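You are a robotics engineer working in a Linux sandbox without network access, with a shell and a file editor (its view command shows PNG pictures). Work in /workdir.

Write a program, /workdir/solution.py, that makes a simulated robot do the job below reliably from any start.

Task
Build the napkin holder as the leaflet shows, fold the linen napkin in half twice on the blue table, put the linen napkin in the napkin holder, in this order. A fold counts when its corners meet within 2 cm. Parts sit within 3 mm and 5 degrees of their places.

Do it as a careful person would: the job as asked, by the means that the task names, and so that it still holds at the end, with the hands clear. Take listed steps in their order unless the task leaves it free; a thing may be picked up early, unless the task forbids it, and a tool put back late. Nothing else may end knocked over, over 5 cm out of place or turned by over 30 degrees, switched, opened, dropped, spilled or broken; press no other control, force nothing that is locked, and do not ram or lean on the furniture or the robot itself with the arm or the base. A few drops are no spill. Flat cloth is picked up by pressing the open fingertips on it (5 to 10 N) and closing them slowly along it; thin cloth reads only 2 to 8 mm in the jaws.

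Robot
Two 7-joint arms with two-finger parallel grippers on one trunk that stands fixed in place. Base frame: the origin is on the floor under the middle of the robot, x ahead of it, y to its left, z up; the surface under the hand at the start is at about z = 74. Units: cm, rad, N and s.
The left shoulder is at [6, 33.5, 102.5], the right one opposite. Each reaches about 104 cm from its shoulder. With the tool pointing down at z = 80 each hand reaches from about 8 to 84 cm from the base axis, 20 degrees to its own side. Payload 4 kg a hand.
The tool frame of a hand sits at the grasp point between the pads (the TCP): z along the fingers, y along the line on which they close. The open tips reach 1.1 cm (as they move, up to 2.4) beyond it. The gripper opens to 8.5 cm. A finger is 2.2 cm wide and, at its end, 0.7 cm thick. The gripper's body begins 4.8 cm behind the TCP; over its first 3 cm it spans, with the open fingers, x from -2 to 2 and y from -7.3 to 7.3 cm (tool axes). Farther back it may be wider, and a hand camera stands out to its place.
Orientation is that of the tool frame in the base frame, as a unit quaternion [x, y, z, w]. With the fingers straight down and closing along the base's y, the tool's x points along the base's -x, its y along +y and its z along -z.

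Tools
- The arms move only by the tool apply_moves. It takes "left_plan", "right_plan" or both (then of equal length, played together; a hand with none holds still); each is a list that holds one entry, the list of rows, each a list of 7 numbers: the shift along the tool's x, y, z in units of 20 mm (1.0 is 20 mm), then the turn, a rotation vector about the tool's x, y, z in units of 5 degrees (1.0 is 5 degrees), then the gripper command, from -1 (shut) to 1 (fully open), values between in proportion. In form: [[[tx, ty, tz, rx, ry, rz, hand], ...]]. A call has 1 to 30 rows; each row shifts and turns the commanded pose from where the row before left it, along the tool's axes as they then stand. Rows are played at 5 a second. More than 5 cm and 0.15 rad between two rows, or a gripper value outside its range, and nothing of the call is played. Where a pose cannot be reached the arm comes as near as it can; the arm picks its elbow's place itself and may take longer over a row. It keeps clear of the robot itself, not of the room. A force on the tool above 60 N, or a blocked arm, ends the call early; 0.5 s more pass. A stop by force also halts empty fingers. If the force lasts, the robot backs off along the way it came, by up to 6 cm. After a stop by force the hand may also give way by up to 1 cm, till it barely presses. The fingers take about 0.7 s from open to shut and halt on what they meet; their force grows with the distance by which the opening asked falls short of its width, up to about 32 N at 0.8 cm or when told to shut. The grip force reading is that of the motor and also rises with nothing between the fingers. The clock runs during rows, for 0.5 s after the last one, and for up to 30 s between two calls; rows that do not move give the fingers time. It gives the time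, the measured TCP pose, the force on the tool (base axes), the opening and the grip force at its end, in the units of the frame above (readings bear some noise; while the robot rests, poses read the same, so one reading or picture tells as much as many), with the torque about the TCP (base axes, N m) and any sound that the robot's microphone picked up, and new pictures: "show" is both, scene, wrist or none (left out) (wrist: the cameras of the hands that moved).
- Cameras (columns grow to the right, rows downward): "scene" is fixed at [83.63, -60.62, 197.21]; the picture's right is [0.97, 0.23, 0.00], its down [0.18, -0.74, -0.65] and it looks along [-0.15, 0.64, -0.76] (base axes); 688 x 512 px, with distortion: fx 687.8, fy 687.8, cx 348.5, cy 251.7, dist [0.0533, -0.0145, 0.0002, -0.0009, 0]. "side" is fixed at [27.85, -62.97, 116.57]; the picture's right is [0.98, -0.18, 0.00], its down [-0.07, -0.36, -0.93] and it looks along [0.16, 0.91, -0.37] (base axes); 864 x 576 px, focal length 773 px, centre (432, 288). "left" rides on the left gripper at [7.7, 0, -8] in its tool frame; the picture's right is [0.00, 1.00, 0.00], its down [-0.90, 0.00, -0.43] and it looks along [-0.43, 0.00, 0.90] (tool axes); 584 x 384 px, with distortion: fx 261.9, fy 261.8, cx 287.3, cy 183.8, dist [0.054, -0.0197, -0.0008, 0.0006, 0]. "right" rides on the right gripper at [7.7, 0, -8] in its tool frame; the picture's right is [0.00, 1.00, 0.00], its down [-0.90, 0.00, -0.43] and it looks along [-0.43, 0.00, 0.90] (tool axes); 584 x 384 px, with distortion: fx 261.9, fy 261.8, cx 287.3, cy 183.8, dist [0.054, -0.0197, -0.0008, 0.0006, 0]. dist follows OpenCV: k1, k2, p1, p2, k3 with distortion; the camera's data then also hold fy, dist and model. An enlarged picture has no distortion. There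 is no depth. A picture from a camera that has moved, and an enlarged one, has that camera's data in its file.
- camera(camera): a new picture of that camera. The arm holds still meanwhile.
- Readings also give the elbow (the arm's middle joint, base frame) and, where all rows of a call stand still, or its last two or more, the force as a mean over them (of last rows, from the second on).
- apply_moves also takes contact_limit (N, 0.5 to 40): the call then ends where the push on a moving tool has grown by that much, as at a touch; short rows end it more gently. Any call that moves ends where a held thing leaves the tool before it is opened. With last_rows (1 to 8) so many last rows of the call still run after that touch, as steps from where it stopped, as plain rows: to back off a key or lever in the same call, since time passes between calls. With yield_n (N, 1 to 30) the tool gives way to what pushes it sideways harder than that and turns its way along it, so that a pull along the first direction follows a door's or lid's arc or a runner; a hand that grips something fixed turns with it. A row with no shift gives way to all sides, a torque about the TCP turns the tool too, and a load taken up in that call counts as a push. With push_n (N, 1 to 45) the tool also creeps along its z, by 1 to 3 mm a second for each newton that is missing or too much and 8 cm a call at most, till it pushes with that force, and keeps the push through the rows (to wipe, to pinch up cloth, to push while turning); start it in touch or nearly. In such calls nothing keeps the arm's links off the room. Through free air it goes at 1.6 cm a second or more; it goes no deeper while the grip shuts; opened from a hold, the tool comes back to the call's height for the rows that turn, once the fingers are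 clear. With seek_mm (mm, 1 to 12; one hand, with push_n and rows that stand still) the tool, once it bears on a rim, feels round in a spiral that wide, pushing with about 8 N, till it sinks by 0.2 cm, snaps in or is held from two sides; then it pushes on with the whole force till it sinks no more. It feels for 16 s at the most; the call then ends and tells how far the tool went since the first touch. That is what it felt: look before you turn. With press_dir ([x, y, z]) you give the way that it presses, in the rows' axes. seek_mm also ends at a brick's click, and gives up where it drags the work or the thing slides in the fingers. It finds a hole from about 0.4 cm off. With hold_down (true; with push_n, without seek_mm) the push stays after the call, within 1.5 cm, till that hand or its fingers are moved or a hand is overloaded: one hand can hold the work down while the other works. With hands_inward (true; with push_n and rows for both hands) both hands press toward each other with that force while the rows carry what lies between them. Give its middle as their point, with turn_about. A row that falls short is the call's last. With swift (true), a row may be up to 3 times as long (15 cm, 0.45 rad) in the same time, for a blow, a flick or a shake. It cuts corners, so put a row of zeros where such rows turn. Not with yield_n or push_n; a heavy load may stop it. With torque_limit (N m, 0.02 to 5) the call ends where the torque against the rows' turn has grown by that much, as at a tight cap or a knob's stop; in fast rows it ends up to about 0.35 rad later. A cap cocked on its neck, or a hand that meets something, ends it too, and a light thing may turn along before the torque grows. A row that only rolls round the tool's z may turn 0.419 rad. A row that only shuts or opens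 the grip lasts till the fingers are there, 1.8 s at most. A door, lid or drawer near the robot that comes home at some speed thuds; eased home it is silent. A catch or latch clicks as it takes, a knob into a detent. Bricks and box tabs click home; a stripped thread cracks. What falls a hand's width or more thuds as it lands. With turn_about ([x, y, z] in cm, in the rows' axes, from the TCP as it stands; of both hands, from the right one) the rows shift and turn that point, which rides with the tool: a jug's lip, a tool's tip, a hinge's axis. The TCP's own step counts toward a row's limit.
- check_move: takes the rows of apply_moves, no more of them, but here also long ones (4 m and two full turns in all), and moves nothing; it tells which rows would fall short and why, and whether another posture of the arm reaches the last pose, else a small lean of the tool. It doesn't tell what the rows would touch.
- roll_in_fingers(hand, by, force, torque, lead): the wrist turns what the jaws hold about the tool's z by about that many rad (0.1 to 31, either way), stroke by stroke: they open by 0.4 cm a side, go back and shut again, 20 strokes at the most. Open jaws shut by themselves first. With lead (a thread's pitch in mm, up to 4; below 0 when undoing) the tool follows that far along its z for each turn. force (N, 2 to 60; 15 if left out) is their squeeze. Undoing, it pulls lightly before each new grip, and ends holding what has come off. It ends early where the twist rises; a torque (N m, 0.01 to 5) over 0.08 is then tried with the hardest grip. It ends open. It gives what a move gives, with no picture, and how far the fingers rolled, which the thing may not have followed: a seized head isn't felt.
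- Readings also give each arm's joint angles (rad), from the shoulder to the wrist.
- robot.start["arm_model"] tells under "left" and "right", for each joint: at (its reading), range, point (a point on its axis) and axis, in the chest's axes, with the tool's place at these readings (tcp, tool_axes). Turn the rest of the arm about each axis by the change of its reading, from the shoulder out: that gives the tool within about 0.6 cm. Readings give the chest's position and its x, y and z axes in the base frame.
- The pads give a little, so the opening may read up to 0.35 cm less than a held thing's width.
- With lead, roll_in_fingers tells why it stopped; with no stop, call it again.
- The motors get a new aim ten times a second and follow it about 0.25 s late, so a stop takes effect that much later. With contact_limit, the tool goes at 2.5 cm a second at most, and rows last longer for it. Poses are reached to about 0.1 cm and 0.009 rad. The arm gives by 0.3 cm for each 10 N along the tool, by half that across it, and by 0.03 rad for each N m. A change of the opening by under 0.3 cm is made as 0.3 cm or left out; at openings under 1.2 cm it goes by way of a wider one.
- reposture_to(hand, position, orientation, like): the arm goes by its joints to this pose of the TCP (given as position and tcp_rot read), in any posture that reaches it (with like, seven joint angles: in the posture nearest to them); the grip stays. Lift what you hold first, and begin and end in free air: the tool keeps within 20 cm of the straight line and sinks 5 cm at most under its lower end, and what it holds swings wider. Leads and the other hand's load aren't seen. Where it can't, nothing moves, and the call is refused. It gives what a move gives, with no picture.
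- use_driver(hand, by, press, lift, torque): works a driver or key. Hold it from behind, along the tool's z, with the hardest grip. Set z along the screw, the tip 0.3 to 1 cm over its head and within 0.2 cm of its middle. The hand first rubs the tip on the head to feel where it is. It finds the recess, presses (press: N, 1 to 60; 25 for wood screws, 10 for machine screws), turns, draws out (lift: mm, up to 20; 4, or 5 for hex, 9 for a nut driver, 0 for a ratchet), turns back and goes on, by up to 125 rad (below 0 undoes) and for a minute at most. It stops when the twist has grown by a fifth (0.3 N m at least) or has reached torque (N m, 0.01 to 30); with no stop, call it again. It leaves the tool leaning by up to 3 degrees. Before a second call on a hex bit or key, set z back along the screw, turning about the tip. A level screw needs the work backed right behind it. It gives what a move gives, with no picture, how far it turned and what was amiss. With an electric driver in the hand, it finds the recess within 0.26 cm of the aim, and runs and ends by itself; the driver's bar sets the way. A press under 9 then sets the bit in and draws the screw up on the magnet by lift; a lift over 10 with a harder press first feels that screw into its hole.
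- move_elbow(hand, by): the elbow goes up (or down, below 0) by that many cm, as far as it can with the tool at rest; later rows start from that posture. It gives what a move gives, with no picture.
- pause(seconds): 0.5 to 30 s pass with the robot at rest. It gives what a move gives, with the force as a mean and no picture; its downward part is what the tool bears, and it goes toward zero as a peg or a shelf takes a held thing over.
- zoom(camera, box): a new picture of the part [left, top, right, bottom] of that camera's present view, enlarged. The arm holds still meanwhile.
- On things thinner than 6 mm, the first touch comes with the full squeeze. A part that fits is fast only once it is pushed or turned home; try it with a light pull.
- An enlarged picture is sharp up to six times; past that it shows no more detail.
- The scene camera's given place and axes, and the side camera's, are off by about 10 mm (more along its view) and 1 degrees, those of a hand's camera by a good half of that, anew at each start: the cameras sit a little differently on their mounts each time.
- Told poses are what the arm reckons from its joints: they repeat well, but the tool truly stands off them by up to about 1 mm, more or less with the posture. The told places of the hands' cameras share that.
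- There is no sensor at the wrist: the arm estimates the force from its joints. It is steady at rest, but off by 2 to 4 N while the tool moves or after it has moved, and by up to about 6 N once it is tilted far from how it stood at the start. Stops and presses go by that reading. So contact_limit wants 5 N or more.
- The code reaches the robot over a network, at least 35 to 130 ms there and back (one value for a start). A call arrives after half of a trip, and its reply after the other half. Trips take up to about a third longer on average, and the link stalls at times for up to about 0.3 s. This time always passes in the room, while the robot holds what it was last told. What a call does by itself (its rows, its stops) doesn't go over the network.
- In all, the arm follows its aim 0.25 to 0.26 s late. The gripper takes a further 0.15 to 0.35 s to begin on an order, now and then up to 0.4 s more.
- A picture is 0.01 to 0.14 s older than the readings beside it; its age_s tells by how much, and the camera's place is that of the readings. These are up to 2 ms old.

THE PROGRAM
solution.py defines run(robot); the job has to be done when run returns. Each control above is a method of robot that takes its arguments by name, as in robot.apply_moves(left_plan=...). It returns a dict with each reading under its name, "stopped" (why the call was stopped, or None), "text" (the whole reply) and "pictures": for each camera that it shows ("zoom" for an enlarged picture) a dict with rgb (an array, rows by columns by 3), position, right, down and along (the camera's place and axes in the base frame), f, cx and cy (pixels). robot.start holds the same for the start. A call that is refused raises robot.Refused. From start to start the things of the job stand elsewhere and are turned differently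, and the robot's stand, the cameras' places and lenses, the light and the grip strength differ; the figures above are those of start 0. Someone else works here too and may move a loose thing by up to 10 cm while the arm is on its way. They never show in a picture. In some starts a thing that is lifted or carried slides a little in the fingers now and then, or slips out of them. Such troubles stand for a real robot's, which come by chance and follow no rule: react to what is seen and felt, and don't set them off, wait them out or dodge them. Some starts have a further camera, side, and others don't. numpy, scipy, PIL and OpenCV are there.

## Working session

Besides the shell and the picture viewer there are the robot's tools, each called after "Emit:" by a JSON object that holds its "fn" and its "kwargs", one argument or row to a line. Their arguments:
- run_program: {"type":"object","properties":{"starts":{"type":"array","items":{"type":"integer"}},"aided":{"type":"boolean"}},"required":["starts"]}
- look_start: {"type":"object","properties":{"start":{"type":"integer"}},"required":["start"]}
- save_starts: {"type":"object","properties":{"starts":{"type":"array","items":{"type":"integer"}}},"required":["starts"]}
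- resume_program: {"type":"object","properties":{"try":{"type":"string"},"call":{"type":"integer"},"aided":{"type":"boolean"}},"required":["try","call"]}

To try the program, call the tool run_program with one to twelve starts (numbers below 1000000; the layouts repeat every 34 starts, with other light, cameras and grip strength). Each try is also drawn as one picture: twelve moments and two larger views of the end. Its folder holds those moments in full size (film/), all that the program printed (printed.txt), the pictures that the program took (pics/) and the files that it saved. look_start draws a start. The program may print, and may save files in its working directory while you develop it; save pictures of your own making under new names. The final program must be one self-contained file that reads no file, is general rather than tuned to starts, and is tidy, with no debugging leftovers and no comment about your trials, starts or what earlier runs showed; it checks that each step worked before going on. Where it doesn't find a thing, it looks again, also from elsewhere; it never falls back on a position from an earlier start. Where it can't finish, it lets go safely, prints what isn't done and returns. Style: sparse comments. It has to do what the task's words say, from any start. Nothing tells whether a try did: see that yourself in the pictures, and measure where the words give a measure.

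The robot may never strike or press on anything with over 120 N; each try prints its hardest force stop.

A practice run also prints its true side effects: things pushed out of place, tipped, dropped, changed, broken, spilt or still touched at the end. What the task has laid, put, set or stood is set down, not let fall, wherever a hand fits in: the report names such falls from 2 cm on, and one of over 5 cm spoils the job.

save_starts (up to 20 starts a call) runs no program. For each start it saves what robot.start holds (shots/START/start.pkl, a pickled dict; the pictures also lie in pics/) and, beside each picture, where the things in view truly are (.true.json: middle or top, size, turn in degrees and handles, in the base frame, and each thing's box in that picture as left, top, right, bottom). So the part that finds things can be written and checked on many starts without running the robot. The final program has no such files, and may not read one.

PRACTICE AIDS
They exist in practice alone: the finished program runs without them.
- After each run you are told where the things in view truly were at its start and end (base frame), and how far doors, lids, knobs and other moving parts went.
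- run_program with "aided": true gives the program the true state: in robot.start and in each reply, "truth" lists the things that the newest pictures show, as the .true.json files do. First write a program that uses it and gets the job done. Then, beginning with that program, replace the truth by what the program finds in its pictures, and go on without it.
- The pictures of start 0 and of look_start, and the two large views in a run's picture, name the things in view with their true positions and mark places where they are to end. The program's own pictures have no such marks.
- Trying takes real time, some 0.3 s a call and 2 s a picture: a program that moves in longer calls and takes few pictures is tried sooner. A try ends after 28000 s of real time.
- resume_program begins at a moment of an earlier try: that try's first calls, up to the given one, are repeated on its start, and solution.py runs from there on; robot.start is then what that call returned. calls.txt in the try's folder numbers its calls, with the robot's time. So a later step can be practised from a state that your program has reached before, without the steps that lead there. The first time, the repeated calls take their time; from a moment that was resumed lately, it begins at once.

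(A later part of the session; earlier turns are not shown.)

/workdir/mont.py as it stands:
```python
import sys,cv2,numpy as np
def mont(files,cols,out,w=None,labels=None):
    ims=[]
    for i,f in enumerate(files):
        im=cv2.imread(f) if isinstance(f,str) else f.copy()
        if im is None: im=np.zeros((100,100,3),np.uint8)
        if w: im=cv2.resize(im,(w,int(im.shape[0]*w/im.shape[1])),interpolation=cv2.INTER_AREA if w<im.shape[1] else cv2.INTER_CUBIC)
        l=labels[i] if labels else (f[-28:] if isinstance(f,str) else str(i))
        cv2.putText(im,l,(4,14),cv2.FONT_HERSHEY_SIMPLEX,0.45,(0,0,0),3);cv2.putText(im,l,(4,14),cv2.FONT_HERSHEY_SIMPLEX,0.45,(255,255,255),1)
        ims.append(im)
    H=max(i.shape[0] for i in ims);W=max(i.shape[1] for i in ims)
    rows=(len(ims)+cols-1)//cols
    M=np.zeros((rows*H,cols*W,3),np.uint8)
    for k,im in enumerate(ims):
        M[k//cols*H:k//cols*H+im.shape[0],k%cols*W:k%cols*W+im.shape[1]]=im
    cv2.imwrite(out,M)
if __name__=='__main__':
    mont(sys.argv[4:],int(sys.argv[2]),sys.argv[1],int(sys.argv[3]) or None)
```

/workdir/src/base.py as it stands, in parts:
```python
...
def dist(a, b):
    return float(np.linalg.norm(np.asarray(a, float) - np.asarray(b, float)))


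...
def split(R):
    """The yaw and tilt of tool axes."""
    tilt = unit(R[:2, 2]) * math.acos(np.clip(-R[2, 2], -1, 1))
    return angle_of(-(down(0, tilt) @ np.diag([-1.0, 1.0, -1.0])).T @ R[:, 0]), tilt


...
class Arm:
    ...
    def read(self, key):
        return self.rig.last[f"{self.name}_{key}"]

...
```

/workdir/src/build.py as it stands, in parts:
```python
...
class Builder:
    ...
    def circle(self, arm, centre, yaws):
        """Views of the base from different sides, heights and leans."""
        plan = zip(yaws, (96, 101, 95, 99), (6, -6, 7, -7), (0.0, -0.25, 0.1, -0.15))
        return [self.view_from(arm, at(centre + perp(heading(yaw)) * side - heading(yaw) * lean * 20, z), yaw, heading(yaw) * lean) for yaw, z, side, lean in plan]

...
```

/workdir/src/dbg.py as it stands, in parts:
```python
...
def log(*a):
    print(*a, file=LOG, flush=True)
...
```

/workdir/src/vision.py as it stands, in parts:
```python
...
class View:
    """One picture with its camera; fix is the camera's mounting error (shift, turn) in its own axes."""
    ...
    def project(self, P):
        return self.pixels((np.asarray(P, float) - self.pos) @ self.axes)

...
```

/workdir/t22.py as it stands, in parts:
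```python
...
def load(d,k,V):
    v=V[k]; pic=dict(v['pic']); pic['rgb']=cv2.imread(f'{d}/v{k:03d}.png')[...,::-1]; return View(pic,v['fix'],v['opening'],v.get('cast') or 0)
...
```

```bash
cd /workdir; cat > t35.py <<'EOF'
import sys,re,glob,numpy as np,pickle,cv2
exec(''.join(open(f'src/{n}.py').read() for n in 'base vision parts stray build cloth fold'.split()))
np.set_printoptions(precision=2,suppress=True,linewidth=200,sign=' ')
rows=[]
for d in sorted(sum((glob.glob(f'runs/{r}_*') for r in sys.argv[1:]),[])):
    try: L=[l for l in open(d+'/log.txt') if '] ' in l and 'TEXT' not in l]
    except: continue
    V=None
    for i,l in enumerate(L):
        if 'combed' in l and 'F1' in l:
            pre=[k for k in L[:i] if ' seen ' in k][-1]; post=[k for k in L[i:] if ' seen ' in k]
            if not post or 'F1' not in post[0] or ' K [' not in pre: continue
            post=post[0]
            V=V or pickle.load(open(d+'/views.pkl','rb'))
            K=np.array(eval(re.search(r'K (\S+)',pre)[1])); K=K[[int(np.argmax(K[:,:2]@w)) for w in ((-1,-1),(1,-1),(1,1),(-1,1))]]
            g=lambda l,w:np.array(re.search(w+r' \[(.*?)\]',l)[1].split(),float)
            v=int(re.search(r' v(\d+)\]',pre)[1]); P=V[v]['outline']
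            m=[k for k in L[:i] if ' middles ' in k][-1]
            b=[np.array(x.split(),float) for x in re.findall(r'\[([^\[\]]*)\]',m)[1:]]
            skew=float(m.split('middles')[1].split()[1])
            rows.append(dict(d=d,v=v,K=K,P=P,skew=skew,widths=b[0],right=b[1],left=b[2],cn=g(l,'near'),cf=g(l,'far'),ne=g(post,'near'),fa=g(post,'far'),v1=int(re.search(r' v(\d+)\]',post)[1]),P1=V[int(re.search(r' v(\d+)\]',post)[1])]['outline'],size=np.array(re.search(r'size (\S+ \S+)',post)[1].split(),float)))
pickle.dump(rows,open('f1b.pkl','wb'))
for r in sorted(rows,key=lambda r:-(r['ne'][0]+r['fa'][0])):
    K=r['K']; 
    tsk=dist(K[0,:2],r['left'])-dist(K[3,:2],r['right'])
    print(r['d'][5:],f"F1x {(r['ne'][0]+r['fa'][0])/2:5.2f} delta {(r['ne'][1]-r['fa'][1])/2:5.2f} y {(r['ne'][1]+r['fa'][1])/2:5.2f} skew {r['skew']:5.2f} true {tsk:5.2f} len {dist(K[0,:2],r['right']):.2f} {dist(K[3,:2],r['left']):.2f} z {K[0,2]:.1f} {K[3,2]:.1f}",r['widths'],r['size'])
EOF
python3 t35.py 060 061 062 065 071
```

```text
071_start103 F1x  2.15 delta -0.85 y  2.35 skew -0.06 true  0.04 len 17.80 17.77 z 74.1 74.1 [ 35.56  35.4 ] [ 36.51  18.6 ]
071_start120 F1x  1.80 delta -0.35 y  1.05 skew -0.56 true -0.64 len 17.81 17.79 z 74.1 74.1 [ 35.11  34.91] [ 36.87  18.46]
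065_start144 F1x  1.75 delta -0.90 y  1.40 skew -0.02 true -0.02 len 17.77 17.92 z 74.2 74.1 [ 34.93  35.15] [ 36.9   18.26]
065_start144 F1x  1.35 delta -0.40 y  1.20 skew -0.23 true  0.01 len 17.98 17.83 z 74.1 74.1 [ 35.59  35.08] [ 36.99  18.19]
062_start113 F1x  1.15 delta  0.30 y  0.40 skew -0.59 true -0.53 len 17.74 17.50 z 74.1 74.4 [ 35.08  34.67] [ 36.8   18.56]
060_start133 F1x  1.00 delta  0.30 y -0.10 skew -0.48 true -0.44 len 17.69 17.68 z 74.1 74.1 [ 35.31  34.73] [ 36.75  18.3 ]
061_start113 F1x  1.00 delta  0.05 y  0.15 skew -1.03 true -1.16 len 17.70 17.83 z 74.1 74.1 [ 34.98  34.78] [ 36.49  18.5 ]
062_start113 F1x  1.00 delta  0.50 y  0.40 skew -0.54 true -0.50 len 18.03 17.58 z 74.1 74.1 [ 35.57  34.92] [ 36.74  18.6 ]
061_start109 F1x  0.95 delta  0.20 y  0.40 skew -0.65 true -0.67 len 17.50 18.13 z 74.1 74.1 [ 35.47  34.79] [ 36.15  18.54]
062_start141 F1x  0.95 delta  0.15 y  0.35 skew -0.66 true -0.70 len 17.88 17.90 z 74.1 74.1 [ 35.11  34.97] [ 36.47  18.39]
061_start102 F1x  0.95 delta  0.40 y  0.50 skew -0.34 true -0.53 len 17.82 17.86 z 74.2 74.2 [ 35.13  35.18] [ 36.81  18.7 ]
065_start137 F1x  0.90 delta  0.20 y  0.20 skew -0.80 true -0.90 len 17.63 17.81 z 74.1 74.1 [ 35.7   35.23] [ 36.83  18.5 ]
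071_start123 F1x  0.90 delta  0.60 y  0.30 skew -0.32 true -0.21 len 17.89 17.68 z 74.1 74.1 [ 35.47  34.82] [ 36.78  18.27]
061_start111 F1x  0.85 delta  0.30 y  0.10 skew -0.54 true -0.54 len 17.67 17.61 z 74.1 74.1 [ 34.98  34.51] [ 36.65  18.41]
065_start109 F1x  0.85 delta  0.05 y  0.15 skew -0.28 true -0.66 len 17.55 17.76 z 74.4 74.1 [ 34.98  35.28] [ 36.43  18.4 ]
065_start113 F1x  0.85 delta -0.15 y  0.05 skew -0.46 true -0.72 len 17.32 17.97 z 74.1 74.1 [ 35.4   35.11] [ 36.65  18.43]
065_start146 F1x  0.70 delta  0.10 y  0.10 skew -0.33 true -0.45 len 17.82 17.73 z 74.1 74.3 [ 35.25  34.89] [ 36.38  18.39]
071_start117 F1x  0.70 delta  0.50 y  0.30 skew -0.16 true -0.05 len 17.89 17.78 z 74.1 74.4 [ 35.71  35.12] [ 36.45  18.15]
071_start108 F1x  0.65 delta  0.25 y  0.05 skew  0.05 true  0.15 len 17.77 17.30 z 74.1 75.2 [ 34.51  34.88] [ 36.51  18.44]
061_start126 F1x  0.65 delta  0.35 y  0.15 skew -0.03 true  0.02 len 17.83 17.56 z 74.1 75.0 [ 35.44  34.78] [ 36.74  18.58]
060_start112 F1x  0.60 delta  0.15 y  0.05 skew -0.35 true -0.47 len 17.70 17.85 z 74.1 74.1 [ 34.52  35.43] [ 36.53  18.39]
071_start115 F1x  0.55 delta -0.20 y  0.10 skew -0.41 true -1.56 len 17.54 17.88 z 75.5 74.3 [ 35.6   35.54] [ 36.58  18.6 ]
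065_start111 F1x  0.45 delta  0.50 y  0.60 skew  0.57 true  0.21 len 17.92 17.76 z 74.2 74.1 [ 35.12  34.97] [ 36.66  18.39]
061_start133 F1x  0.30 delta  0.50 y  0.40 skew  0.46 true  0.44 len 17.80 17.69 z 74.1 74.1 [ 35.05  34.9 ] [ 36.48  18.22]
065_start120 F1x  0.30 delta  0.35 y -0.05 skew  0.36 true  0.36 len 17.83 17.65 z 74.1 74.1 [ 35.42  35.  ] [ 36.57  18.3 ]
062_start153 F1x  0.25 delta  0.10 y  0.00 skew  0.19 true  0.07 len 17.69 17.76 z 74.1 74.1 [ 35.58  34.8 ] [ 36.35  18.45]
060_start118 F1x  0.20 delta  0.25 y  0.05 skew  0.39 true -0.15 len 17.49 17.83 z 74.7 74.1 [ 35.19  35.2 ] [ 36.19  18.56]
071_start124 F1x  0.15 delta  0.20 y  0.60 skew  0.49 true -0.08 len 17.65 17.88 z 75.0 74.2 [ 35.38  35.41] [ 36.44  18.56]
065_start106 F1x  0.15 delta  0.25 y -0.05 skew  0.42 true  0.38 len 17.70 17.85 z 74.1 74.1 [ 34.97  34.82] [ 36.3   18.15]
061_start104 F1x  0.10 delta  0.10 y  0.30 skew  0.05 true -0.17 len 17.80 17.73 z 74.3 74.2 [ 35.55  35.15] [ 36.46  18.62]
062_start137 F1x  0.10 delta -0.25 y  0.45 skew  0.24 true -0.02 len 17.85 17.88 z 74.3 74.1 [ 35.56  35.11] [ 36.31  18.6 ]
062_start116 F1x  0.05 delta -0.25 y  0.15 skew -0.04 true  0.03 len 17.49 17.72 z 74.1 74.1 [ 35.42  34.73] [ 36.31  18.12]
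065_start116 F1x  0.05 delta -0.20 y  0.20 skew -0.12 true -0.34 len 17.89 17.72 z 74.1 74.1 [ 35.41  35.22] [ 36.39  18.38]
071_start123 F1x  0.00 delta -0.55 y -0.05 skew  0.75 true -0.12 len 17.25 17.77 z 75.5 74.1 [ 35.1   35.55] [ 36.25  18.51]
065_start141 F1x -0.05 delta  0.05 y  0.25 skew  0.05 true -0.45 len 17.67 17.68 z 74.7 74.6 [ 34.81  35.23] [ 35.9   18.58]
060_start105 F1x -0.05 delta -0.55 y  0.15 skew  0.43 true -0.24 len 17.12 17.57 z 75.7 74.4 [ 35.49  35.53] [ 36.44  18.45]
060_start125 F1x -0.10 delta -0.20 y  0.10 skew  0.23 true  0.20 len 17.58 17.77 z 74.6 74.1 [ 35.47  34.97] [ 36.46  18.32]
060_start110 F1x -0.10 delta  0.15 y  0.15 skew  0.15 true  0.21 len 17.92 17.69 z 74.4 74.7 [ 35.66  34.68] [ 36.45  18.44]
062_start139 F1x -0.10 delta -0.15 y  0.25 skew  0.18 true  0.16 len 18.37 17.56 z 74.1 74.1 [ 35.17  34.78] [ 36.46  18.5 ]
061_start106 F1x -0.15 delta  0.10 y  0.30 skew  0.67 true  0.67 len 18.01 17.69 z 74.1 74.2 [ 35.1   35.03] [ 36.25  18.43]
062_start146 F1x -0.15 delta -0.05 y -0.05 skew -0.02 true  0.05 len 17.75 17.55 z 74.1 74.5 [ 34.87  34.85] [ 36.07  18.45]
060_start121 F1x -0.20 delta  0.05 y  0.05 skew  1.03 true  0.65 len 17.53 17.75 z 74.6 74.1 [ 34.99  34.9 ] [ 36.15  18.46]
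071_start127 F1x -0.20 delta -0.15 y  0.05 skew -0.00 true  0.24 len 17.78 17.62 z 74.1 74.1 [ 35.09  34.73] [ 36.22  18.45]
061_start120 F1x -0.25 delta -0.15 y  0.25 skew  0.10 true  0.11 len 17.71 17.66 z 74.1 74.2 [ 35.64  35.05] [ 36.11  18.58]
062_start106 F1x -0.25 delta  0.10 y  0.20 skew  0.28 true  0.01 len 18.02 17.62 z 74.1 74.1 [ 34.52  34.93] [ 35.9   18.45]
061_start116 F1x -0.30 delta -0.30 y  0.20 skew  0.61 true  0.20 len 17.58 17.73 z 74.7 74.2 [ 34.96  35.13] [ 36.15  18.28]
061_start113 F1x -0.30 delta -0.10 y  0.30 skew  0.45 true  0.37 len 17.76 17.91 z 74.2 74.1 [ 34.95  35.17] [ 36.39  18.6 ]
060_start110 F1x -0.35 delta -0.10 y  0.00 skew  0.53 true  0.68 len 17.93 17.81 z 74.1 74.1 [ 35.41  34.52] [ 36.23  18.29]
065_start133 F1x -0.35 delta  0.05 y  0.55 skew  1.09 true  0.85 len 17.64 17.85 z 74.5 74.1 [ 35.37  34.68] [ 36.26  18.37]
071_start122 F1x -0.35 delta  0.20 y  0.80 skew  0.56 true  0.79 len 17.71 17.76 z 74.1 74.1 [ 35.25  35.25] [ 36.58  18.45]
071_start119 F1x -0.40 delta -0.25 y -0.15 skew  1.22 true  1.46 len 17.73 17.79 z 74.4 74.1 [ 35.42  35.  ] [ 36.24  18.23]
065_start129 F1x -0.45 delta  0.05 y  0.65 skew  0.67 true  0.82 len 17.71 17.77 z 74.1 74.1 [ 35.4   34.66] [ 36.45  18.56]
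062_start144 F1x -0.50 delta -0.10 y  0.20 skew  0.81 true  0.82 len 17.90 17.96 z 74.1 74.1 [ 35.1   34.58] [ 36.37  17.95]
071_start113 F1x -0.50 delta -0.25 y  0.15 skew  0.88 true  0.96 len 17.80 17.98 z 74.2 74.1 [ 35.51  35.19] [ 36.46  18.2 ]
060_start107 F1x -0.60 delta  0.35 y  0.25 skew  0.85 true  1.07 len 18.42 17.44 z 74.1 75.5 [ 34.98  34.75] [ 36.3   18.68]
061_start133 F1x -0.60 delta  0.20 y -0.10 skew  0.44 true  0.33 len 18.11 17.36 z 74.1 75.6 [ 35.16  34.64] [ 36.11  18.16]
062_start111 F1x -0.60 delta -0.10 y  0.20 skew  0.66 true  0.74 len 17.85 18.02 z 74.1 74.1 [ 35.25  34.77] [ 36.14  18.41]
071_start106 F1x -0.60 delta -0.25 y  0.35 skew  0.13 true  0.23 len 17.75 17.89 z 74.1 74.2 [ 34.86  34.91] [ 36.25  18.28]
060_start116 F1x -0.60 delta -0.20 y  0.20 skew  1.10 true  1.04 len 17.83 17.52 z 74.3 74.4 [ 35.13  34.64] [ 36.54  18.14]
061_start129 F1x -0.95 delta -0.85 y -0.65 skew  0.47 true  0.39 len 17.77 17.76 z 74.6 74.2 [ 34.78  35.13] [ 36.74  18.44]
062_start133 F1x -1.05 delta -1.05 y  1.35 skew  1.38 true  1.16 len 17.74 17.73 z 74.1 74.1 [ 35.41  34.85] [ 36.34  18.64]
```

```bash
cd /workdir; cat > t36.py <<'EOF'
import sys,re,glob
for d in sorted(sum((glob.glob(f'runs/{r}_*') for r in sys.argv[1:]),[])):
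    try: L=[l for l in open(d+'/log.txt') if '] ' in l and 'TEXT' not in l]
    except: continue
    o=[]
    for l in L:
        if ' seen ' in l: a=re.search(r'area (\S+)',l)[1][:4]; m=''
        elif ' middles ' in l: w=l.split('middles')[1].split(); m=f'(s{w[1]},{w[0][:2]})'
        elif ' round ' in l: o.append(a+m+('d' if l.strip().endswith('1') else 'S'))
        elif ' combed ' in l: o.append(a+m+'F')
        elif ' mishap ' in l: o.append('!')
    print(d[5:],*o)
EOF
python3 t36.py 061 062 065 071
```

```text
061_start102 0.24S 0.37S 0.71d ! 0.70d ! 0.70d 0.82S ! 0.80d 0.87(s0.08,30)d 0.89(s0.04,31)d 0.90(s-0.34,32)F ! 0.52S
061_start104 0.23S ! 0.34S ! 0.47S 0.44S 0.69d 0.92(s0.05,32)F
061_start106 0.24S 0.65d 0.91(s0.67,32)F
061_start109 0.22S 0.62d 0.97(s-0.65,34)F
061_start111 0.23S ! 0.25S 0.30S 0.80d ! 0.79d 0.83d 0.88(s0.79,2.)d 0.88(s-0.54,30)F
061_start113 0.22S 0.62d 0.89(s-1.03,29)F ! 0.44S 0.81d 0.90(s0.45,31)F !
061_start114 0.23S ! 0.13S ! 0.14S 0.43S ! 0.42S 0.68d 0.74d ! 0.73d 0.70S
061_start116 0.24S 0.37S ! 0.36S 0.73d 0.90(s0.17,30)d 0.90(s0.61,32)F
061_start120 0.21S 0.87(s0.1,29)F ! 0.17S 0.48d 0.47S
061_start126 0.23S ! 0.16S 0.36S 0.81d 0.87(s0.85,30)d 0.91(s0.58,32)d 0.92(s-0.03,32)F ! 0.51S
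061_start129 0.24S 0.44S 0.50S 0.37S ! 0.37S 0.88(s0.47,28)F ! 0.50S
061_start133 0.21S 0.62d 0.88(s-0.68,20)d 0.90(s0.44,30)F ! 0.43S 0.85d 0.89(s0.46,29)F !
062_start106 0.24S 0.97(s0.28,35)F
062_start111 0.23S ! 0.25S 0.38S 0.78d 0.90(s0.66,32)F
062_start113 0.22S ! 0.22S 0.37S 0.77d ! 0.76d 0.82d 0.85d 0.89(s0.3,10)d 0.91(s-0.54,32)F ! 0.51S 0.90(s-0.59,28)F !
062_start116 0.24S 0.37S 0.83d 0.91(s-0.04,32)F
062_start120 0.21S 0.31S ! 0.23S ! 0.23S 0.69d 0.74S 0.81d
062_start133 0.21S 0.60d 0.89(s0.77,29)d ! 0.89(s1.38,28)F !
062_start137 0.24S 0.70d 0.72d ! 0.70d 0.78S 0.79d 0.89(s1.38,32)d 0.91(s0.24,32)F !
062_start139 0.22S 0.98(s0.18,35)F
062_start141 0.18S 0.78d 0.90(s-0.66,32)F
062_start144 0.17S 0.63S 0.86d 0.89(s0.81,32)F !
062_start146 0.20S 0.89(s-0.02,28)F !
062_start153 0.22S ! 0.24S 0.78d 0.91(s0.19,30)F
065_start106 0.24S ! 0.47S ! 0.48S 0.39S 0.26S 0.84d 0.88(s0.42,31)F
065_start109 0.22S 0.58d 0.90(s-0.28,28)F
065_start111 0.23S ! 0.25S ! 0.32S 0.84d 0.90(s0.57,29)F
065_start113 0.22S 0.60d ! 0.99(s-0.46,33)F
065_start116 0.24S 0.44S 0.83d 0.95(s0.45,35)d 0.90(s-0.46,31)d 0.91(s-0.12,32)F
065_start120 0.21S 0.81d 0.91(s0.36,30)F
065_start129 0.24S 0.65d 0.91(s0.67,32)F
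065_start133 0.22S 0.85d 0.90(s1.09,31)F
065_start137 0.24S 0.38S 0.29S ! 0.24S 0.82d 0.91(s-0.8,29)F ! 0.51S 0.88(s0.25,24)d ! 0.75d
065_start141 0.18S 0.81d 0.82d 0.88(s0.05,25)F
065_start144 0.16S 0.82d 0.86d 0.89(s2.62,5.)d 0.89(s-0.02,28)F ! 0.50S 0.82d 0.90(s2.1,30)d 0.87(s-0.23,30)F ! 0.50S
065_start146 0.20S 0.80d 0.91(s-0.33,30)F
071_start103 0.24S 0.37S 0.34S ! 0.43d 0.96(s1.8,2.)d 0.88(s2.09,28)d 0.88(s-0.06,30)F !
071_start106 0.24S 0.72d 0.76d 0.89(s0.13,32)F
071_start108 0.21S ! 0.15S 0.61d 0.65d 0.72d 0.73d 0.70S 0.89(s0.05,32)F
071_start113 0.22S 0.84d 0.90(s0.88,31)F
071_start115 0.24S 0.78d ! 0.77d 0.80d 0.82d 0.86d 0.91(s-0.41,30)F
071_start117 0.22S 0.47S 0.91(s0.58,24)d 0.91(s-0.16,32)F
071_start119 0.22S 0.39S 0.29S 0.58S 0.85d 0.91(s1.22,32)F
071_start120 0.21S 0.47d 0.79d ! 0.19S 0.85d 0.91(s1.53,31)d 0.87(s-0.56,30)F ! 0.51S 0.28S
071_start122 0.23S 0.86d 0.90(s0.56,32)F
071_start123 0.25S 0.79d 0.90(s1.74,28)d 0.89(s-0.32,29)F ! 0.50S 0.53S 0.48d 0.91(s0.75,32)F
071_start124 0.23S 0.75d 0.79d 0.89(s0.49,26)F
071_start127 0.23S 0.87(s-0.0,27)F
```

```bash
cd /workdir; for r in 071_start103 071_start120 065_start144 071_start123; do echo == $r; grep -E " seen | middles " runs/$r/log.txt | grep -B1 middles | grep -v '^--' | sed -E 's/ +/ /g; s/hidden [0-9]+//; s/pairs.*//' | cut -c1-220; done
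```

```text
== 071_start103
[665s c378 v79] seen area 0.965 M [53.59 40.08] a 0.21 size 35.69 35.77 notch [3.01 2.82 1.13 1.06]  K [[32.5,54.2,74.1],[40.0,19.8,74.1],[74.4,27.4,74.1],[63.8,57.5,74.1]] 
[665s c378 v79] middles 2.0 1.8 [35.29 34.6 ] 0.965 [57.3 23.05] [52.57 58.03]
[701s c392 v81] seen area 0.881 M [54.35 43.93] a 0.03 size 32.59 36.18 notch [1.54 2.72 0.76 1.42]  K [[64.4,61.7,74.3],[68.0,26.7,74.5],[38.7,26.6,74.1],[40.5,59.3,75.9]] 
[701s c392 v81] middles 28.4 2.09 [35.73 34.17] 0.881 [56.49 26.46] [58.11 62.15]
[735s c407 v83] seen area 0.882 M [55.16 43.63] a 0.02 size 32.13 36.55 notch [2.27 0.47 0.25 1.08]  K [[39.0,61.5,74.1],[39.8,25.8,74.1],[68.0,26.5,74.2],[67.7,58.4,76.5]] 
[735s c407 v83] middles 30.0 -0.06 [35.56 35.4 ] 0.882 [57.59 26.3 ] [56.77 61.85]
== 071_start120
[620s c335 v63] seen area 0.910 M [54.11 43.2 ] a 0.04 size 32.71 36.42 notch [0.51 2.18 0.53 0.64]  K [[38.7,24.9,74.1],[68.6,27.0,76.0],[67.0,61.5,74.9],[38.6,58.5,74.9]] 
[620s c335 v63] middles 31.6 1.53 [35.7 34.1] 0.91 [56.33 25.25] [56.07 60.95]
[655s c349 v65] seen area 0.875 M [54.55 44.29] a 0.02 size 32.13 36.25 notch [1.21 0.35 0.28 1.17]  K [[67.9,26.8,74.1],[39.3,26.8,74.1],[38.3,62.1,74.1],[66.7,60.6,75.1]] 
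[655s c349 v65] middles 30.8 -0.56 [35.11 34.91] 0.875 [57.11 27.05] [56.09 62.15]
== 065_start144
[507s c284 v60] seen area 0.895 M [49.58 44.68] a -0.00 size 32.67 36.14  K [[62.2,62.8,75.0],[61.8,28.1,74.4],[33.8,27.2,74.1],[36.0,60.3,75.3]] 
[507s c284 v60] middles 5.2 2.62 [35.35 32.31] 0.895 [51.77 27.41] [51. 62.75]
[546s c299 v62] seen area 0.890 M [49.44 45.41] a 0.02 size 33.03 35.81  K [[32.7,62.9,74.1],[34.3,27.3,74.2],[62.2,28.7,74.3],[65.0,60.8,74.8]] 
[546s c299 v62] middles 28.8 -0.02 [34.93 35.15] 0.89 [52.04 28.4 ] [50.62 63.3 ]
[735s c378 v78] seen area 0.902 M [48.37 46.2 ] a -0.04 size 32.95 35.80  K [[63.2,63.0,76.2],[60.7,28.3,74.4],[31.5,29.1,74.1],[35.1,62.7,74.7]] 
[735s c378 v78] middles 30.8 2.1 [35.38 34.77] 0.902 [49.25 28.7 ] [52.33 63.95]
[766s c392 v80] seen area 0.871 M [50.73 47.36] a -0.05 size 31.40 36.39  K [[36.3,66.2,74.1],[34.3,30.8,74.1],[62.0,29.3,74.5],[64.5,62.6,75.1]] 
[766s c392 v80] middles 30.0 -0.23 [35.59 35.08] 0.871 [52.25 29.76] [54.11 65.3 ]
== 071_start123
[417s c236 v49] seen area 0.906 M [54.09 38.47] a 0.04 size 33.11 36.28 notch [0.67 1.16 0.55 0.31]  K [[67.8,56.8,76.0],[67.6,22.4,74.8],[39.0,20.5,75.7],[37.7,55.5,74.1]] 
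[417s c236 v49] middles 28.4 1.74 [35.06 35.43] 0.906 [56.14 21.4 ] [55.43 56.45]
[452s c250 v51] seen area 0.893 M [54.87 41.75] a 0.00 size 32.82 36.30 notch [0.5 0.3 1.25 1.58]  K [[38.7,59.7,74.1],[38.9,24.4,74.1],[66.0,24.9,75.0],[68.0,59.8,74.2]] 
[452s c250 v51] middles 29.6 -0.32 [35.47 34.82] 0.893 [56.79 24.35] [56.38 59.82]
[724s c366 v76] seen area 0.911 M [54.32 39.43] a 0.02 size 33.14 36.13 notch [0.6 0.78 0.86 0.57]  K [[68.3,57.7,75.2],[67.1,22.8,74.6],[39.0,21.7,75.5],[37.9,56.9,74.1]] 
[724s c366 v76] middles 32.4 0.75 [35.1 35.55] 0.911 [56.25 22.1 ] [55.67 57.2 ]
```

```bash
cd /workdir; for r in 071_start103 071_start120 065_start144; do echo == $r; awk '/lane/{f=1} f' runs/$r/log.txt | grep -E " seen | round | got | pinched |mishap" | sed -E 's/ +/ /g; s/hidden [0-9]+//; s/pairs.*//; s/ M .*notch/ n/; s/ M .*size \S+ \S+//; s/lean \S+ F \S+//g' | cut -c1-200; done
```

```text
== 071_start103
[380s c241 v51] seen area 0.243 n [8.2 3.33 5.64 2.39]  K [[62.2,74.8,74.3],[62.9,66.5,74.1],[67.4,72.1,79.4],[46.5,84.6,74.1]] 
[380s c241 v51] round 0
[391s c245 v51] pinched l [55.56 84.17 74.17]  w 0.2
[420s c263 v56] got w 0.2 0.16 K [[46.2,55.1,103.5],[49.6,60.2,88.2],[50.0,47.7,94.5],[41.2,51.1,120.1]] 
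[436s c269 v57] seen area 0.487 n [2.72 4.46 7.92 8.96]  K [[47.6,60.2,74.1],[60.9,27.6,74.1],[49.7,38.2,74.1],[62.4,54.4,75.6]] 
[445s c273 v57] pinched l [50.32 59.68 74.14]  w 0.16
[468s c283 v59] seen area 0.377 n [ 1.08 3.5 0.38 11.12]  K [[66.4,65.0,74.5],[59.4,31.5,74.1],[56.7,46.1,75.9],[50.4,63.3,74.1]] 
[468s c283 v59] round 0
[483s c287 v59] pinched l [68.68 31.68 74.25]  w 0.32
[509s c305 v64] got w 0.24 0.16 K [[43.0,54.4,89.3],[49.0,57.5,116.5],[51.5,55.2,108.6],[43.1,55.2,86.0]] 
[527s c311 v65] seen area 0.280 n [6.23 3.48 1.56 4.93]  K [[66.9,29.8,77.9],[62.6,61.0,74.1],[59.3,53.0,74.1],[66.0,28.3,75.3]] 
[535s c317 v67] seen area 0.345 n [6.19 5.87 4.6 2.95]  K [[72.7,29.7,74.1],[62.6,61.0,74.1],[59.3,53.0,74.1],[69.8,26.6,74.1]] 
[535s c317 v67] round 0
[545s c321 v67] pinched l [62.58 39.97 74.2 ]  w 0.16
[583s c343 v73] got w 0.16 0.2 K [[44.5,51.5,98.1],[43.9,56.7,87.9],[51.2,56.7,88.3],[46.5,48.4,101.1]] 
[599s c349 v74] seen area 0.355 n [0.31 5.23 2.18 5.41]  K [[53.3,60.1,74.1],[64.1,29.4,76.8],[53.1,32.3,74.1],[58.7,56.2,74.1]] 
[612s c353 v74] pinched l [56.42 59.41 74.27]  w 0.8
[613s c354 v74] mishap the napkin was not carried as planned w 0.0 0.2
[625s c363 v77] seen area 0.438 n [0.59 6.2 6. 3.6 ]  K [[53.1,60.0,74.1],[63.5,26.8,74.8],[52.8,32.3,74.1],[58.0,56.3,74.1]] 
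[625s c363 v77] round 1
[640s c367 v77] pinched r [56.1 35.85 74.74]  w 0.2 l [56.52 58.84 74.32]  w 0.76
[665s c378 v79] seen area 0.965 n [3.01 2.82 1.13 1.06]  K [[32.5,54.2,74.1],[40.0,19.8,74.1],[74.4,27.4,74.1],[63.8,57.5,74.1]] 
[665s c378 v79] round 1
[680s c382 v79] pinched r [42.29 21.79 74.11]  w 0.24 l [37.7 53.33 74.13]  w 0.08
[701s c392 v81] seen area 0.881 n [1.54 2.72 0.76 1.42]  K [[64.4,61.7,74.3],[68.0,26.7,74.5],[38.7,26.6,74.1],[40.5,59.3,75.9]] 
[701s c392 v81] round 1
[711s c396 v81] pinched r [41.34 28.54 74.15]  w 0.2 l [42.61 59.6 74.15]  w 0.16
[735s c407 v83] seen area 0.882 n [2.27 0.47 0.25 1.08]  K [[39.0,61.5,74.1],[39.8,25.8,74.1],[68.0,26.5,74.2],[67.7,58.4,76.5]] 
[746s c411 v83] pinched r [57.81 29.09 74.58]  w 0.16 l [57. 60.83 74.16]  w 0.2
[774s c422 v86] seen area 0.520 n [1.11 0.72 0.73 0.3 ]  F1 near [0.8 1.5 0. ] far [3.5 3.2 0. ] z [74.1 74.1 74.1 74.1]
[788s c429 v87] seen area 0.461 n [0.59 0.54 0.36 0.7 ]  F1 near [0.6 1.5 0.8] far [3.5 3.2 0. ] z [73.7 72.9 74.1 74.1]
[829s c447 v89] seen area 0.462 n [0.36 0.78 0.36 0.68]  F1 near [0. 1.6 1.9] far [3.6 3.1 0. ] z [73.7 71.8 74.1 74.1]
[872s c465 v91] seen area 0.460 n [0.21 0.65 0.25 0.66]  F1 near [-0.4 1.6 2. ] far [3.5 3.1 0. ] z [73.6 71.6 74.1 74.1]
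[913s c483 v93] seen area 0.446 n [0.63 0.63 0.74 0.31]  F1 near [-0.8 1.8 1.6] far [3.4 3.3 0. ] z [71.8 70.2 74.1 74.1]
[926s c490 v94] seen area 0.447 n [0.66 0.61 0.74 0.41]  F1 near [-0.5 1.6 1.7] far [3.5 3.3 0. ] z [72.7 71. 74.1 74.1]
[939s c497 v95] seen area 0.448 n [0.63 0.6 0.79 0.27]  F1 near [-0.4 1.6 1.7] far [3.5 3.3 0. ] z [72.8 71.1 74.1 74.1]
[939s c497 v95] mishap the napkin's end could not be taken w 8.53 8.08
== 071_start120
[312s c206 v40] seen area 0.219 n [3.03 0.56 1.69 5.42]  K [[55.1,74.6,74.6],[62.3,72.7,74.2],[61.0,77.3,77.8],[39.6,84.4,74.3]] 
[312s c206 v40] round 0
[325s c210 v40] pinched l [59.96 74.03 74.26]  w 0.28
[365s c228 v45] got w 0.28 0.24 K [[47.1,49.7,95.1],[47.3,50.4,125.1],[46.1,56.7,126.8],[45.4,58.4,91.6]] 
[381s c234 v46] seen area 0.435 n [ 7.14 11.06 0.69 4.33]  K [[67.4,32.1,74.9],[69.0,56.8,75.3],[67.1,63.9,74.8],[46.0,36.7,74.1]] 
[390s c240 v48] seen area 0.473 n [ 6.86 13.55 0.72 0.36]  K [[67.4,31.8,74.1],[69.0,56.8,75.2],[67.1,63.9,74.8],[46.0,36.7,74.1]] 
[390s c240 v48] round 1
[414s c244 v48] pinched r [49.26 38.38 74.39]  w 0.2 l [55.08 49.96 74.09]  w 0.8
[438s c255 v50] seen area 0.798 n [7.7 3.26 0.84 0.91]  K [[39.5,20.6,74.6],[34.4,50.0,76.3],[53.8,49.8,74.1],[68.9,25.1,75.0]] 
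[438s c255 v50] round 1
[449s c259 v50] pinched r [41.69 21.99 74.08]  w 0.16 l [37.64 49.23 74.07]  w 0.2
[462s c263 v50] mishap the napkin was not carried as planned w 0.2 0.0
[493s c277 v53] seen area 0.197 n [0.52 3.68 6.15 4.14]  K [[49.3,49.9,75.1],[53.7,52.5,78.8],[53.7,55.8,74.1],[52.3,48.9,74.0]] 
[493s c277 v53] round 0
[503s c281 v53] pinched l [51.73 56.21 74.12]  w 0.24
[536s c299 v58] got w 0.2 0.2 K [[45.1,49.8,89.3],[47.1,57.6,108.3],[47.1,52.9,123.2],[49.0,57.5,96.4]] 
[552s c305 v59] seen area 0.516 n [ 4.81 15.01 1.54 2.72]  K [[66.2,28.3,76.4],[54.3,54.5,74.1],[68.4,61.6,74.2],[43.7,49.7,75.0]] 
[562s c309 v59] pinched l [46.31 50.6 74.07]  w 0.16
[586s c320 v61] seen area 0.850 n [1.99 0.8 0.68 2.81]  K [[68.1,27.1,74.5],[41.4,27.0,74.1],[38.9,61.8,74.1],[65.4,59.4,75.1]] 
[586s c320 v61] round 1
[597s c324 v61] pinched r [43.84 29.7 74.2 ]  w 0.2 l [41.46 60.51 74.06]  w 0.2
[620s c335 v63] seen area 0.910 n [0.51 2.18 0.53 0.64]  K [[38.7,24.9,74.1],[68.6,27.0,76.0],[67.0,61.5,74.9],[38.6,58.5,74.9]] 
[620s c335 v63] round 1
[634s c339 v63] pinched r [41.25 26.42 74.11]  w 0.2 l [40.76 57.85 74.08]  w 0.2
[655s c349 v65] seen area 0.875 n [1.21 0.35 0.28 1.17]  K [[67.9,26.8,74.1],[39.3,26.8,74.1],[38.3,62.1,74.1],[66.7,60.6,75.1]] 
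[668s c353 v65] pinched r [57.09 29.67 74.5 ]  w 0.2 l [56.28 61.11 74.06]  w 0.2
[700s c364 v68] seen area 0.520 n [0.82 1.01 0.86 0.32]  F1 near [1.2 0.7 0.1] far [ 2.4 1.4 -0.1] z [74.2 74.1 74.2 74.1]
[700s c364 v68] mishap the first fold is not even w 8.52 2.08
[709s c371 v71] seen area 0.516 n [0.75 1.05 0.85 0.51]  K [[35.7,41.5,74.1],[36.9,42.2,74.2],[72.3,42.3,74.1],[69.9,40.9,74.2]] 
[709s c371 v71] round 0
[720s c375 v71] pinched l [63.91 39.82 74.12]  w 0.2
[752s c393 v76] got w 0.2 0.16 K [[43.9,57.3,97.6],[42.8,56.6,102.8],[42.0,56.5,122.4],[43.8,55.9,122.6]] 
[769s c399 v77] seen area 0.324 n [6.63 6.65 3.69 7.3 ]  K [[53.2,34.2,74.1],[57.3,33.6,74.3],[65.7,63.8,75.0],[66.7,62.2,75.1]] 
[780s c403 v77] pinched l [59.76 57.23 74.15]  w 0.2
[806s c414 v79] seen area 0.281 n [4.11 6.02 6.25 1.73]  K [[55.5,35.6,74.1],[58.1,37.1,74.4],[60.7,58.9,75.4],[65.8,59.7,74.1]] 
[806s c414 v79] round 0
[818s c418 v79] pinched l [63.5 32.18 74.1 ]  w 0.2
[856s c439 v85] got w 0.2 0.28 K [[50.6,49.7,126.4],[47.6,46.6,125.5],[43.6,46.1,90.9],[44.9,48.6,93.6]] 
[874s c445 v86] seen area 0.269 n [1.07 2.69 1.9 6.25]  K [[71.4,61.3,74.1],[71.2,57.6,75.4],[65.6,26.9,77.3],[67.4,30.0,77.0]] 
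== 065_start144
[243s c158 v36] seen area 0.310  K [[49.3,72.6,74.3],[56.0,71.7,74.9],[52.5,61.8,74.1],[31.3,79.6,74.2]] 
[258s c162 v36] pinched l [45.01 75.85 74.22]  w 0.64
[345s c209 v47] seen area 0.169  K [[46.0,81.2,74.1],[50.9,79.3,74.1],[52.3,77.5,74.1],[41.6,83.1,74.1]] 
[345s c209 v47] round 0
[359s c213 v47] pinched l [43.04 81.13 74.19]  w 0.33
[388s c235 v53] got w 0.29 0.16 K [[37.0,57.8,89.4],[42.5,51.4,88.5],[42.2,44.7,103.3],[38.2,49.3,105.9]] 
[405s c241 v54] seen area 0.385  K [[37.4,49.8,74.2],[60.0,30.0,75.3],[62.4,38.1,74.2],[53.1,52.8,76.7]] 
[414s c245 v54] pinched l [40.25 50.76 74.07]  w 0.16
[441s c256 v56] seen area 0.828  K [[62.4,62.0,74.6],[61.0,27.4,74.6],[40.6,21.1,74.1],[35.5,53.9,75.3]] 
[441s c256 v56] round 1
[452s c260 v56] pinched r [42.65 23.32 74.13]  w 0.16 l [37.37 54.74 74.12]  w 0.2
[474s c270 v58] seen area 0.867  K [[35.2,66.0,74.1],[33.2,30.8,74.1],[61.4,28.7,75.1],[63.1,61.6,75.7]] 
[474s c270 v58] round 1
[485s c274 v58] pinched r [35.9 32.94 74.21]  w 0.2 l [37.67 64.36 74.09]  w 0.2
[507s c284 v60] seen area 0.895  K [[62.2,62.8,75.0],[61.8,28.1,74.4],[33.8,27.2,74.1],[36.0,60.3,75.3]] 
[507s c284 v60] round 1
[522s c288 v60] pinched r [36.25 28.69 74.13]  w 0.2 l [36.26 58.79 74.08]  w 0.2
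[546s c299 v62] seen area 0.890  K [[32.7,62.9,74.1],[34.3,27.3,74.2],[62.2,28.7,74.3],[65.0,60.8,74.8]] 
[557s c303 v62] pinched r [52.04 30.85 74.45]  w 0.2 l [50.83 62.29 74.08]  w 0.2
[590s c314 v65] seen area 0.510  F1 near [0.7 0.5 0.2] far [2.8 2.3 0.1] z [74.3 74.1 74.8 74.9]
[590s c314 v65] mishap the first fold is not even w 8.52 2.08
[598s c321 v68] seen area 0.507  K [[67.4,43.7,74.9],[32.0,44.3,74.3],[31.3,43.8,74.1],[64.6,41.4,74.8]] 
[598s c321 v68] round 0
[614s c325 v68] pinched l [39.8 41.6 74.14]  w 0.88
[649s c343 v73] got w 0.16 0.2 K [[39.4,55.0,101.7],[37.7,48.2,121.5],[40.2,48.4,93.5],[43.9,58.3,87.0]] 
[666s c349 v74] seen area 0.740  K [[39.8,64.4,74.2],[60.1,52.9,74.2],[61.7,29.2,76.0],[33.4,40.4,76.0]] 
[676s c353 v74] pinched l [34.89 42.04 74.1 ]  w 0.2
[702s c364 v76] seen area 0.822  K [[36.0,65.7,74.1],[36.3,30.1,74.2],[60.8,29.5,74.3],[62.0,62.4,75.5]] 
[702s c364 v76] round 1
[712s c368 v76] pinched r [38.89 32.74 74.25]  w 0.16 l [38.58 64.16 74.09]  w 0.2
[735s c378 v78] seen area 0.902  K [[63.2,63.0,76.2],[60.7,28.3,74.4],[31.5,29.1,74.1],[35.1,62.7,74.7]] 
[735s c378 v78] round 1
[745s c382 v78] pinched r [34.09 30.84 74.14]  w 0.2 l [36.71 62.37 74.12]  w 0.2
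[766s c392 v80] seen area 0.871  K [[36.3,66.2,74.1],[34.3,30.8,74.1],[62.0,29.3,74.5],[64.5,62.6,75.1]] 
[777s c396 v80] pinched r [52.42 32.12 74.44]  w 0.2 l [54.22 64.34 74.07]  w 0.2
[806s c407 v83] seen area 0.509  F1 near [0.6 0.8 0. ] far [2.1 1.6 0.1] z [74.1 74.1 74.5 74.6]
[806s c407 v83] mishap the first fold is not even w 8.52 2.08
[814s c414 v86] seen area 0.508  K [[67.7,44.1,74.6],[32.2,43.9,74.1],[31.6,43.1,74.1],[65.6,42.5,74.5]] 
[814s c414 v86] round 0
[826s c418 v86] pinched l [34.84 34.88 74.13]  w 0.16
[870s c439 v92] got w 0.16 0.16 K [[41.1,50.3,92.5],[45.8,50.8,121.0],[41.8,59.3,102.7],[38.8,56.4,88.2]] 
[888s c445 v93] seen area 0.458  K [[45.0,39.3,74.2],[60.7,64.4,74.1],[41.3,56.7,74.4],[61.2,30.9,74.1]] 
[902s c449 v93] pinched l [44.59 56.84 74.08]  w 0.2
```

```bash
cd /workdir; cat > t37.py <<'EOF'
import sys,pickle,cv2,numpy as np
from mont import mont
exec(''.join(open(f'src/{n}.py').read() for n in 'base vision'.split()))
ims=[];labs=[]
for spec in sys.argv[2:]:
    d,v,k=spec.split(':'); v=int(v)
    V=pickle.load(open(f'runs/{d}/views.pkl','rb'))
    best=None
    for w in (v,v-1):
        W=V[w]; pic=dict(W['pic']); pic['rgb']=cv2.imread(f'runs/{d}/v{w:03d}.png')[...,::-1]
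        view=View(pic,W['fix'],W['opening'])
        n=[t for t in W['truth'] if t['name']=='linen napkin']
        if not n: continue
        c=np.array(n[0]['own_corners'][int(k)]); uv=view.project(c)
        sc=min(uv[0],584-uv[0],uv[1],260-uv[1])
        if best is None or sc>best[0]: best=(sc,uv,pic['rgb'][...,::-1],c)
    _,uv,im,c=best
    im=cv2.copyMakeBorder(np.ascontiguousarray(im),100,100,100,100,cv2.BORDER_CONSTANT); x,y=(uv+100).astype(int)
    cr=cv2.resize(im[y-40:y+40,x-40:x+40],None,fx=4,fy=4,interpolation=cv2.INTER_CUBIC); cv2.circle(cr,(162,162),3,(0,0,255),1)
    ims.append(cr); labs.append(f'{d[-3:]} v{v} z{c[2]}')
mont(ims,5,sys.argv[1],320,labs)
EOF
python3 t37.py v/a.png 071_start103:79:3 071_start103:81:3 071_start103:83:3 071_start103:86:3 071_start123:76:2 071_start120:61:3 071_start120:63:3 071_start120:65:3 071_start120:68:3 071_start123:49:2 065_start144:56:3 065_start144:60:3 065_start144:65:3 065_start144:74:3 065_start144:78:3
```

```text
(no output)
```

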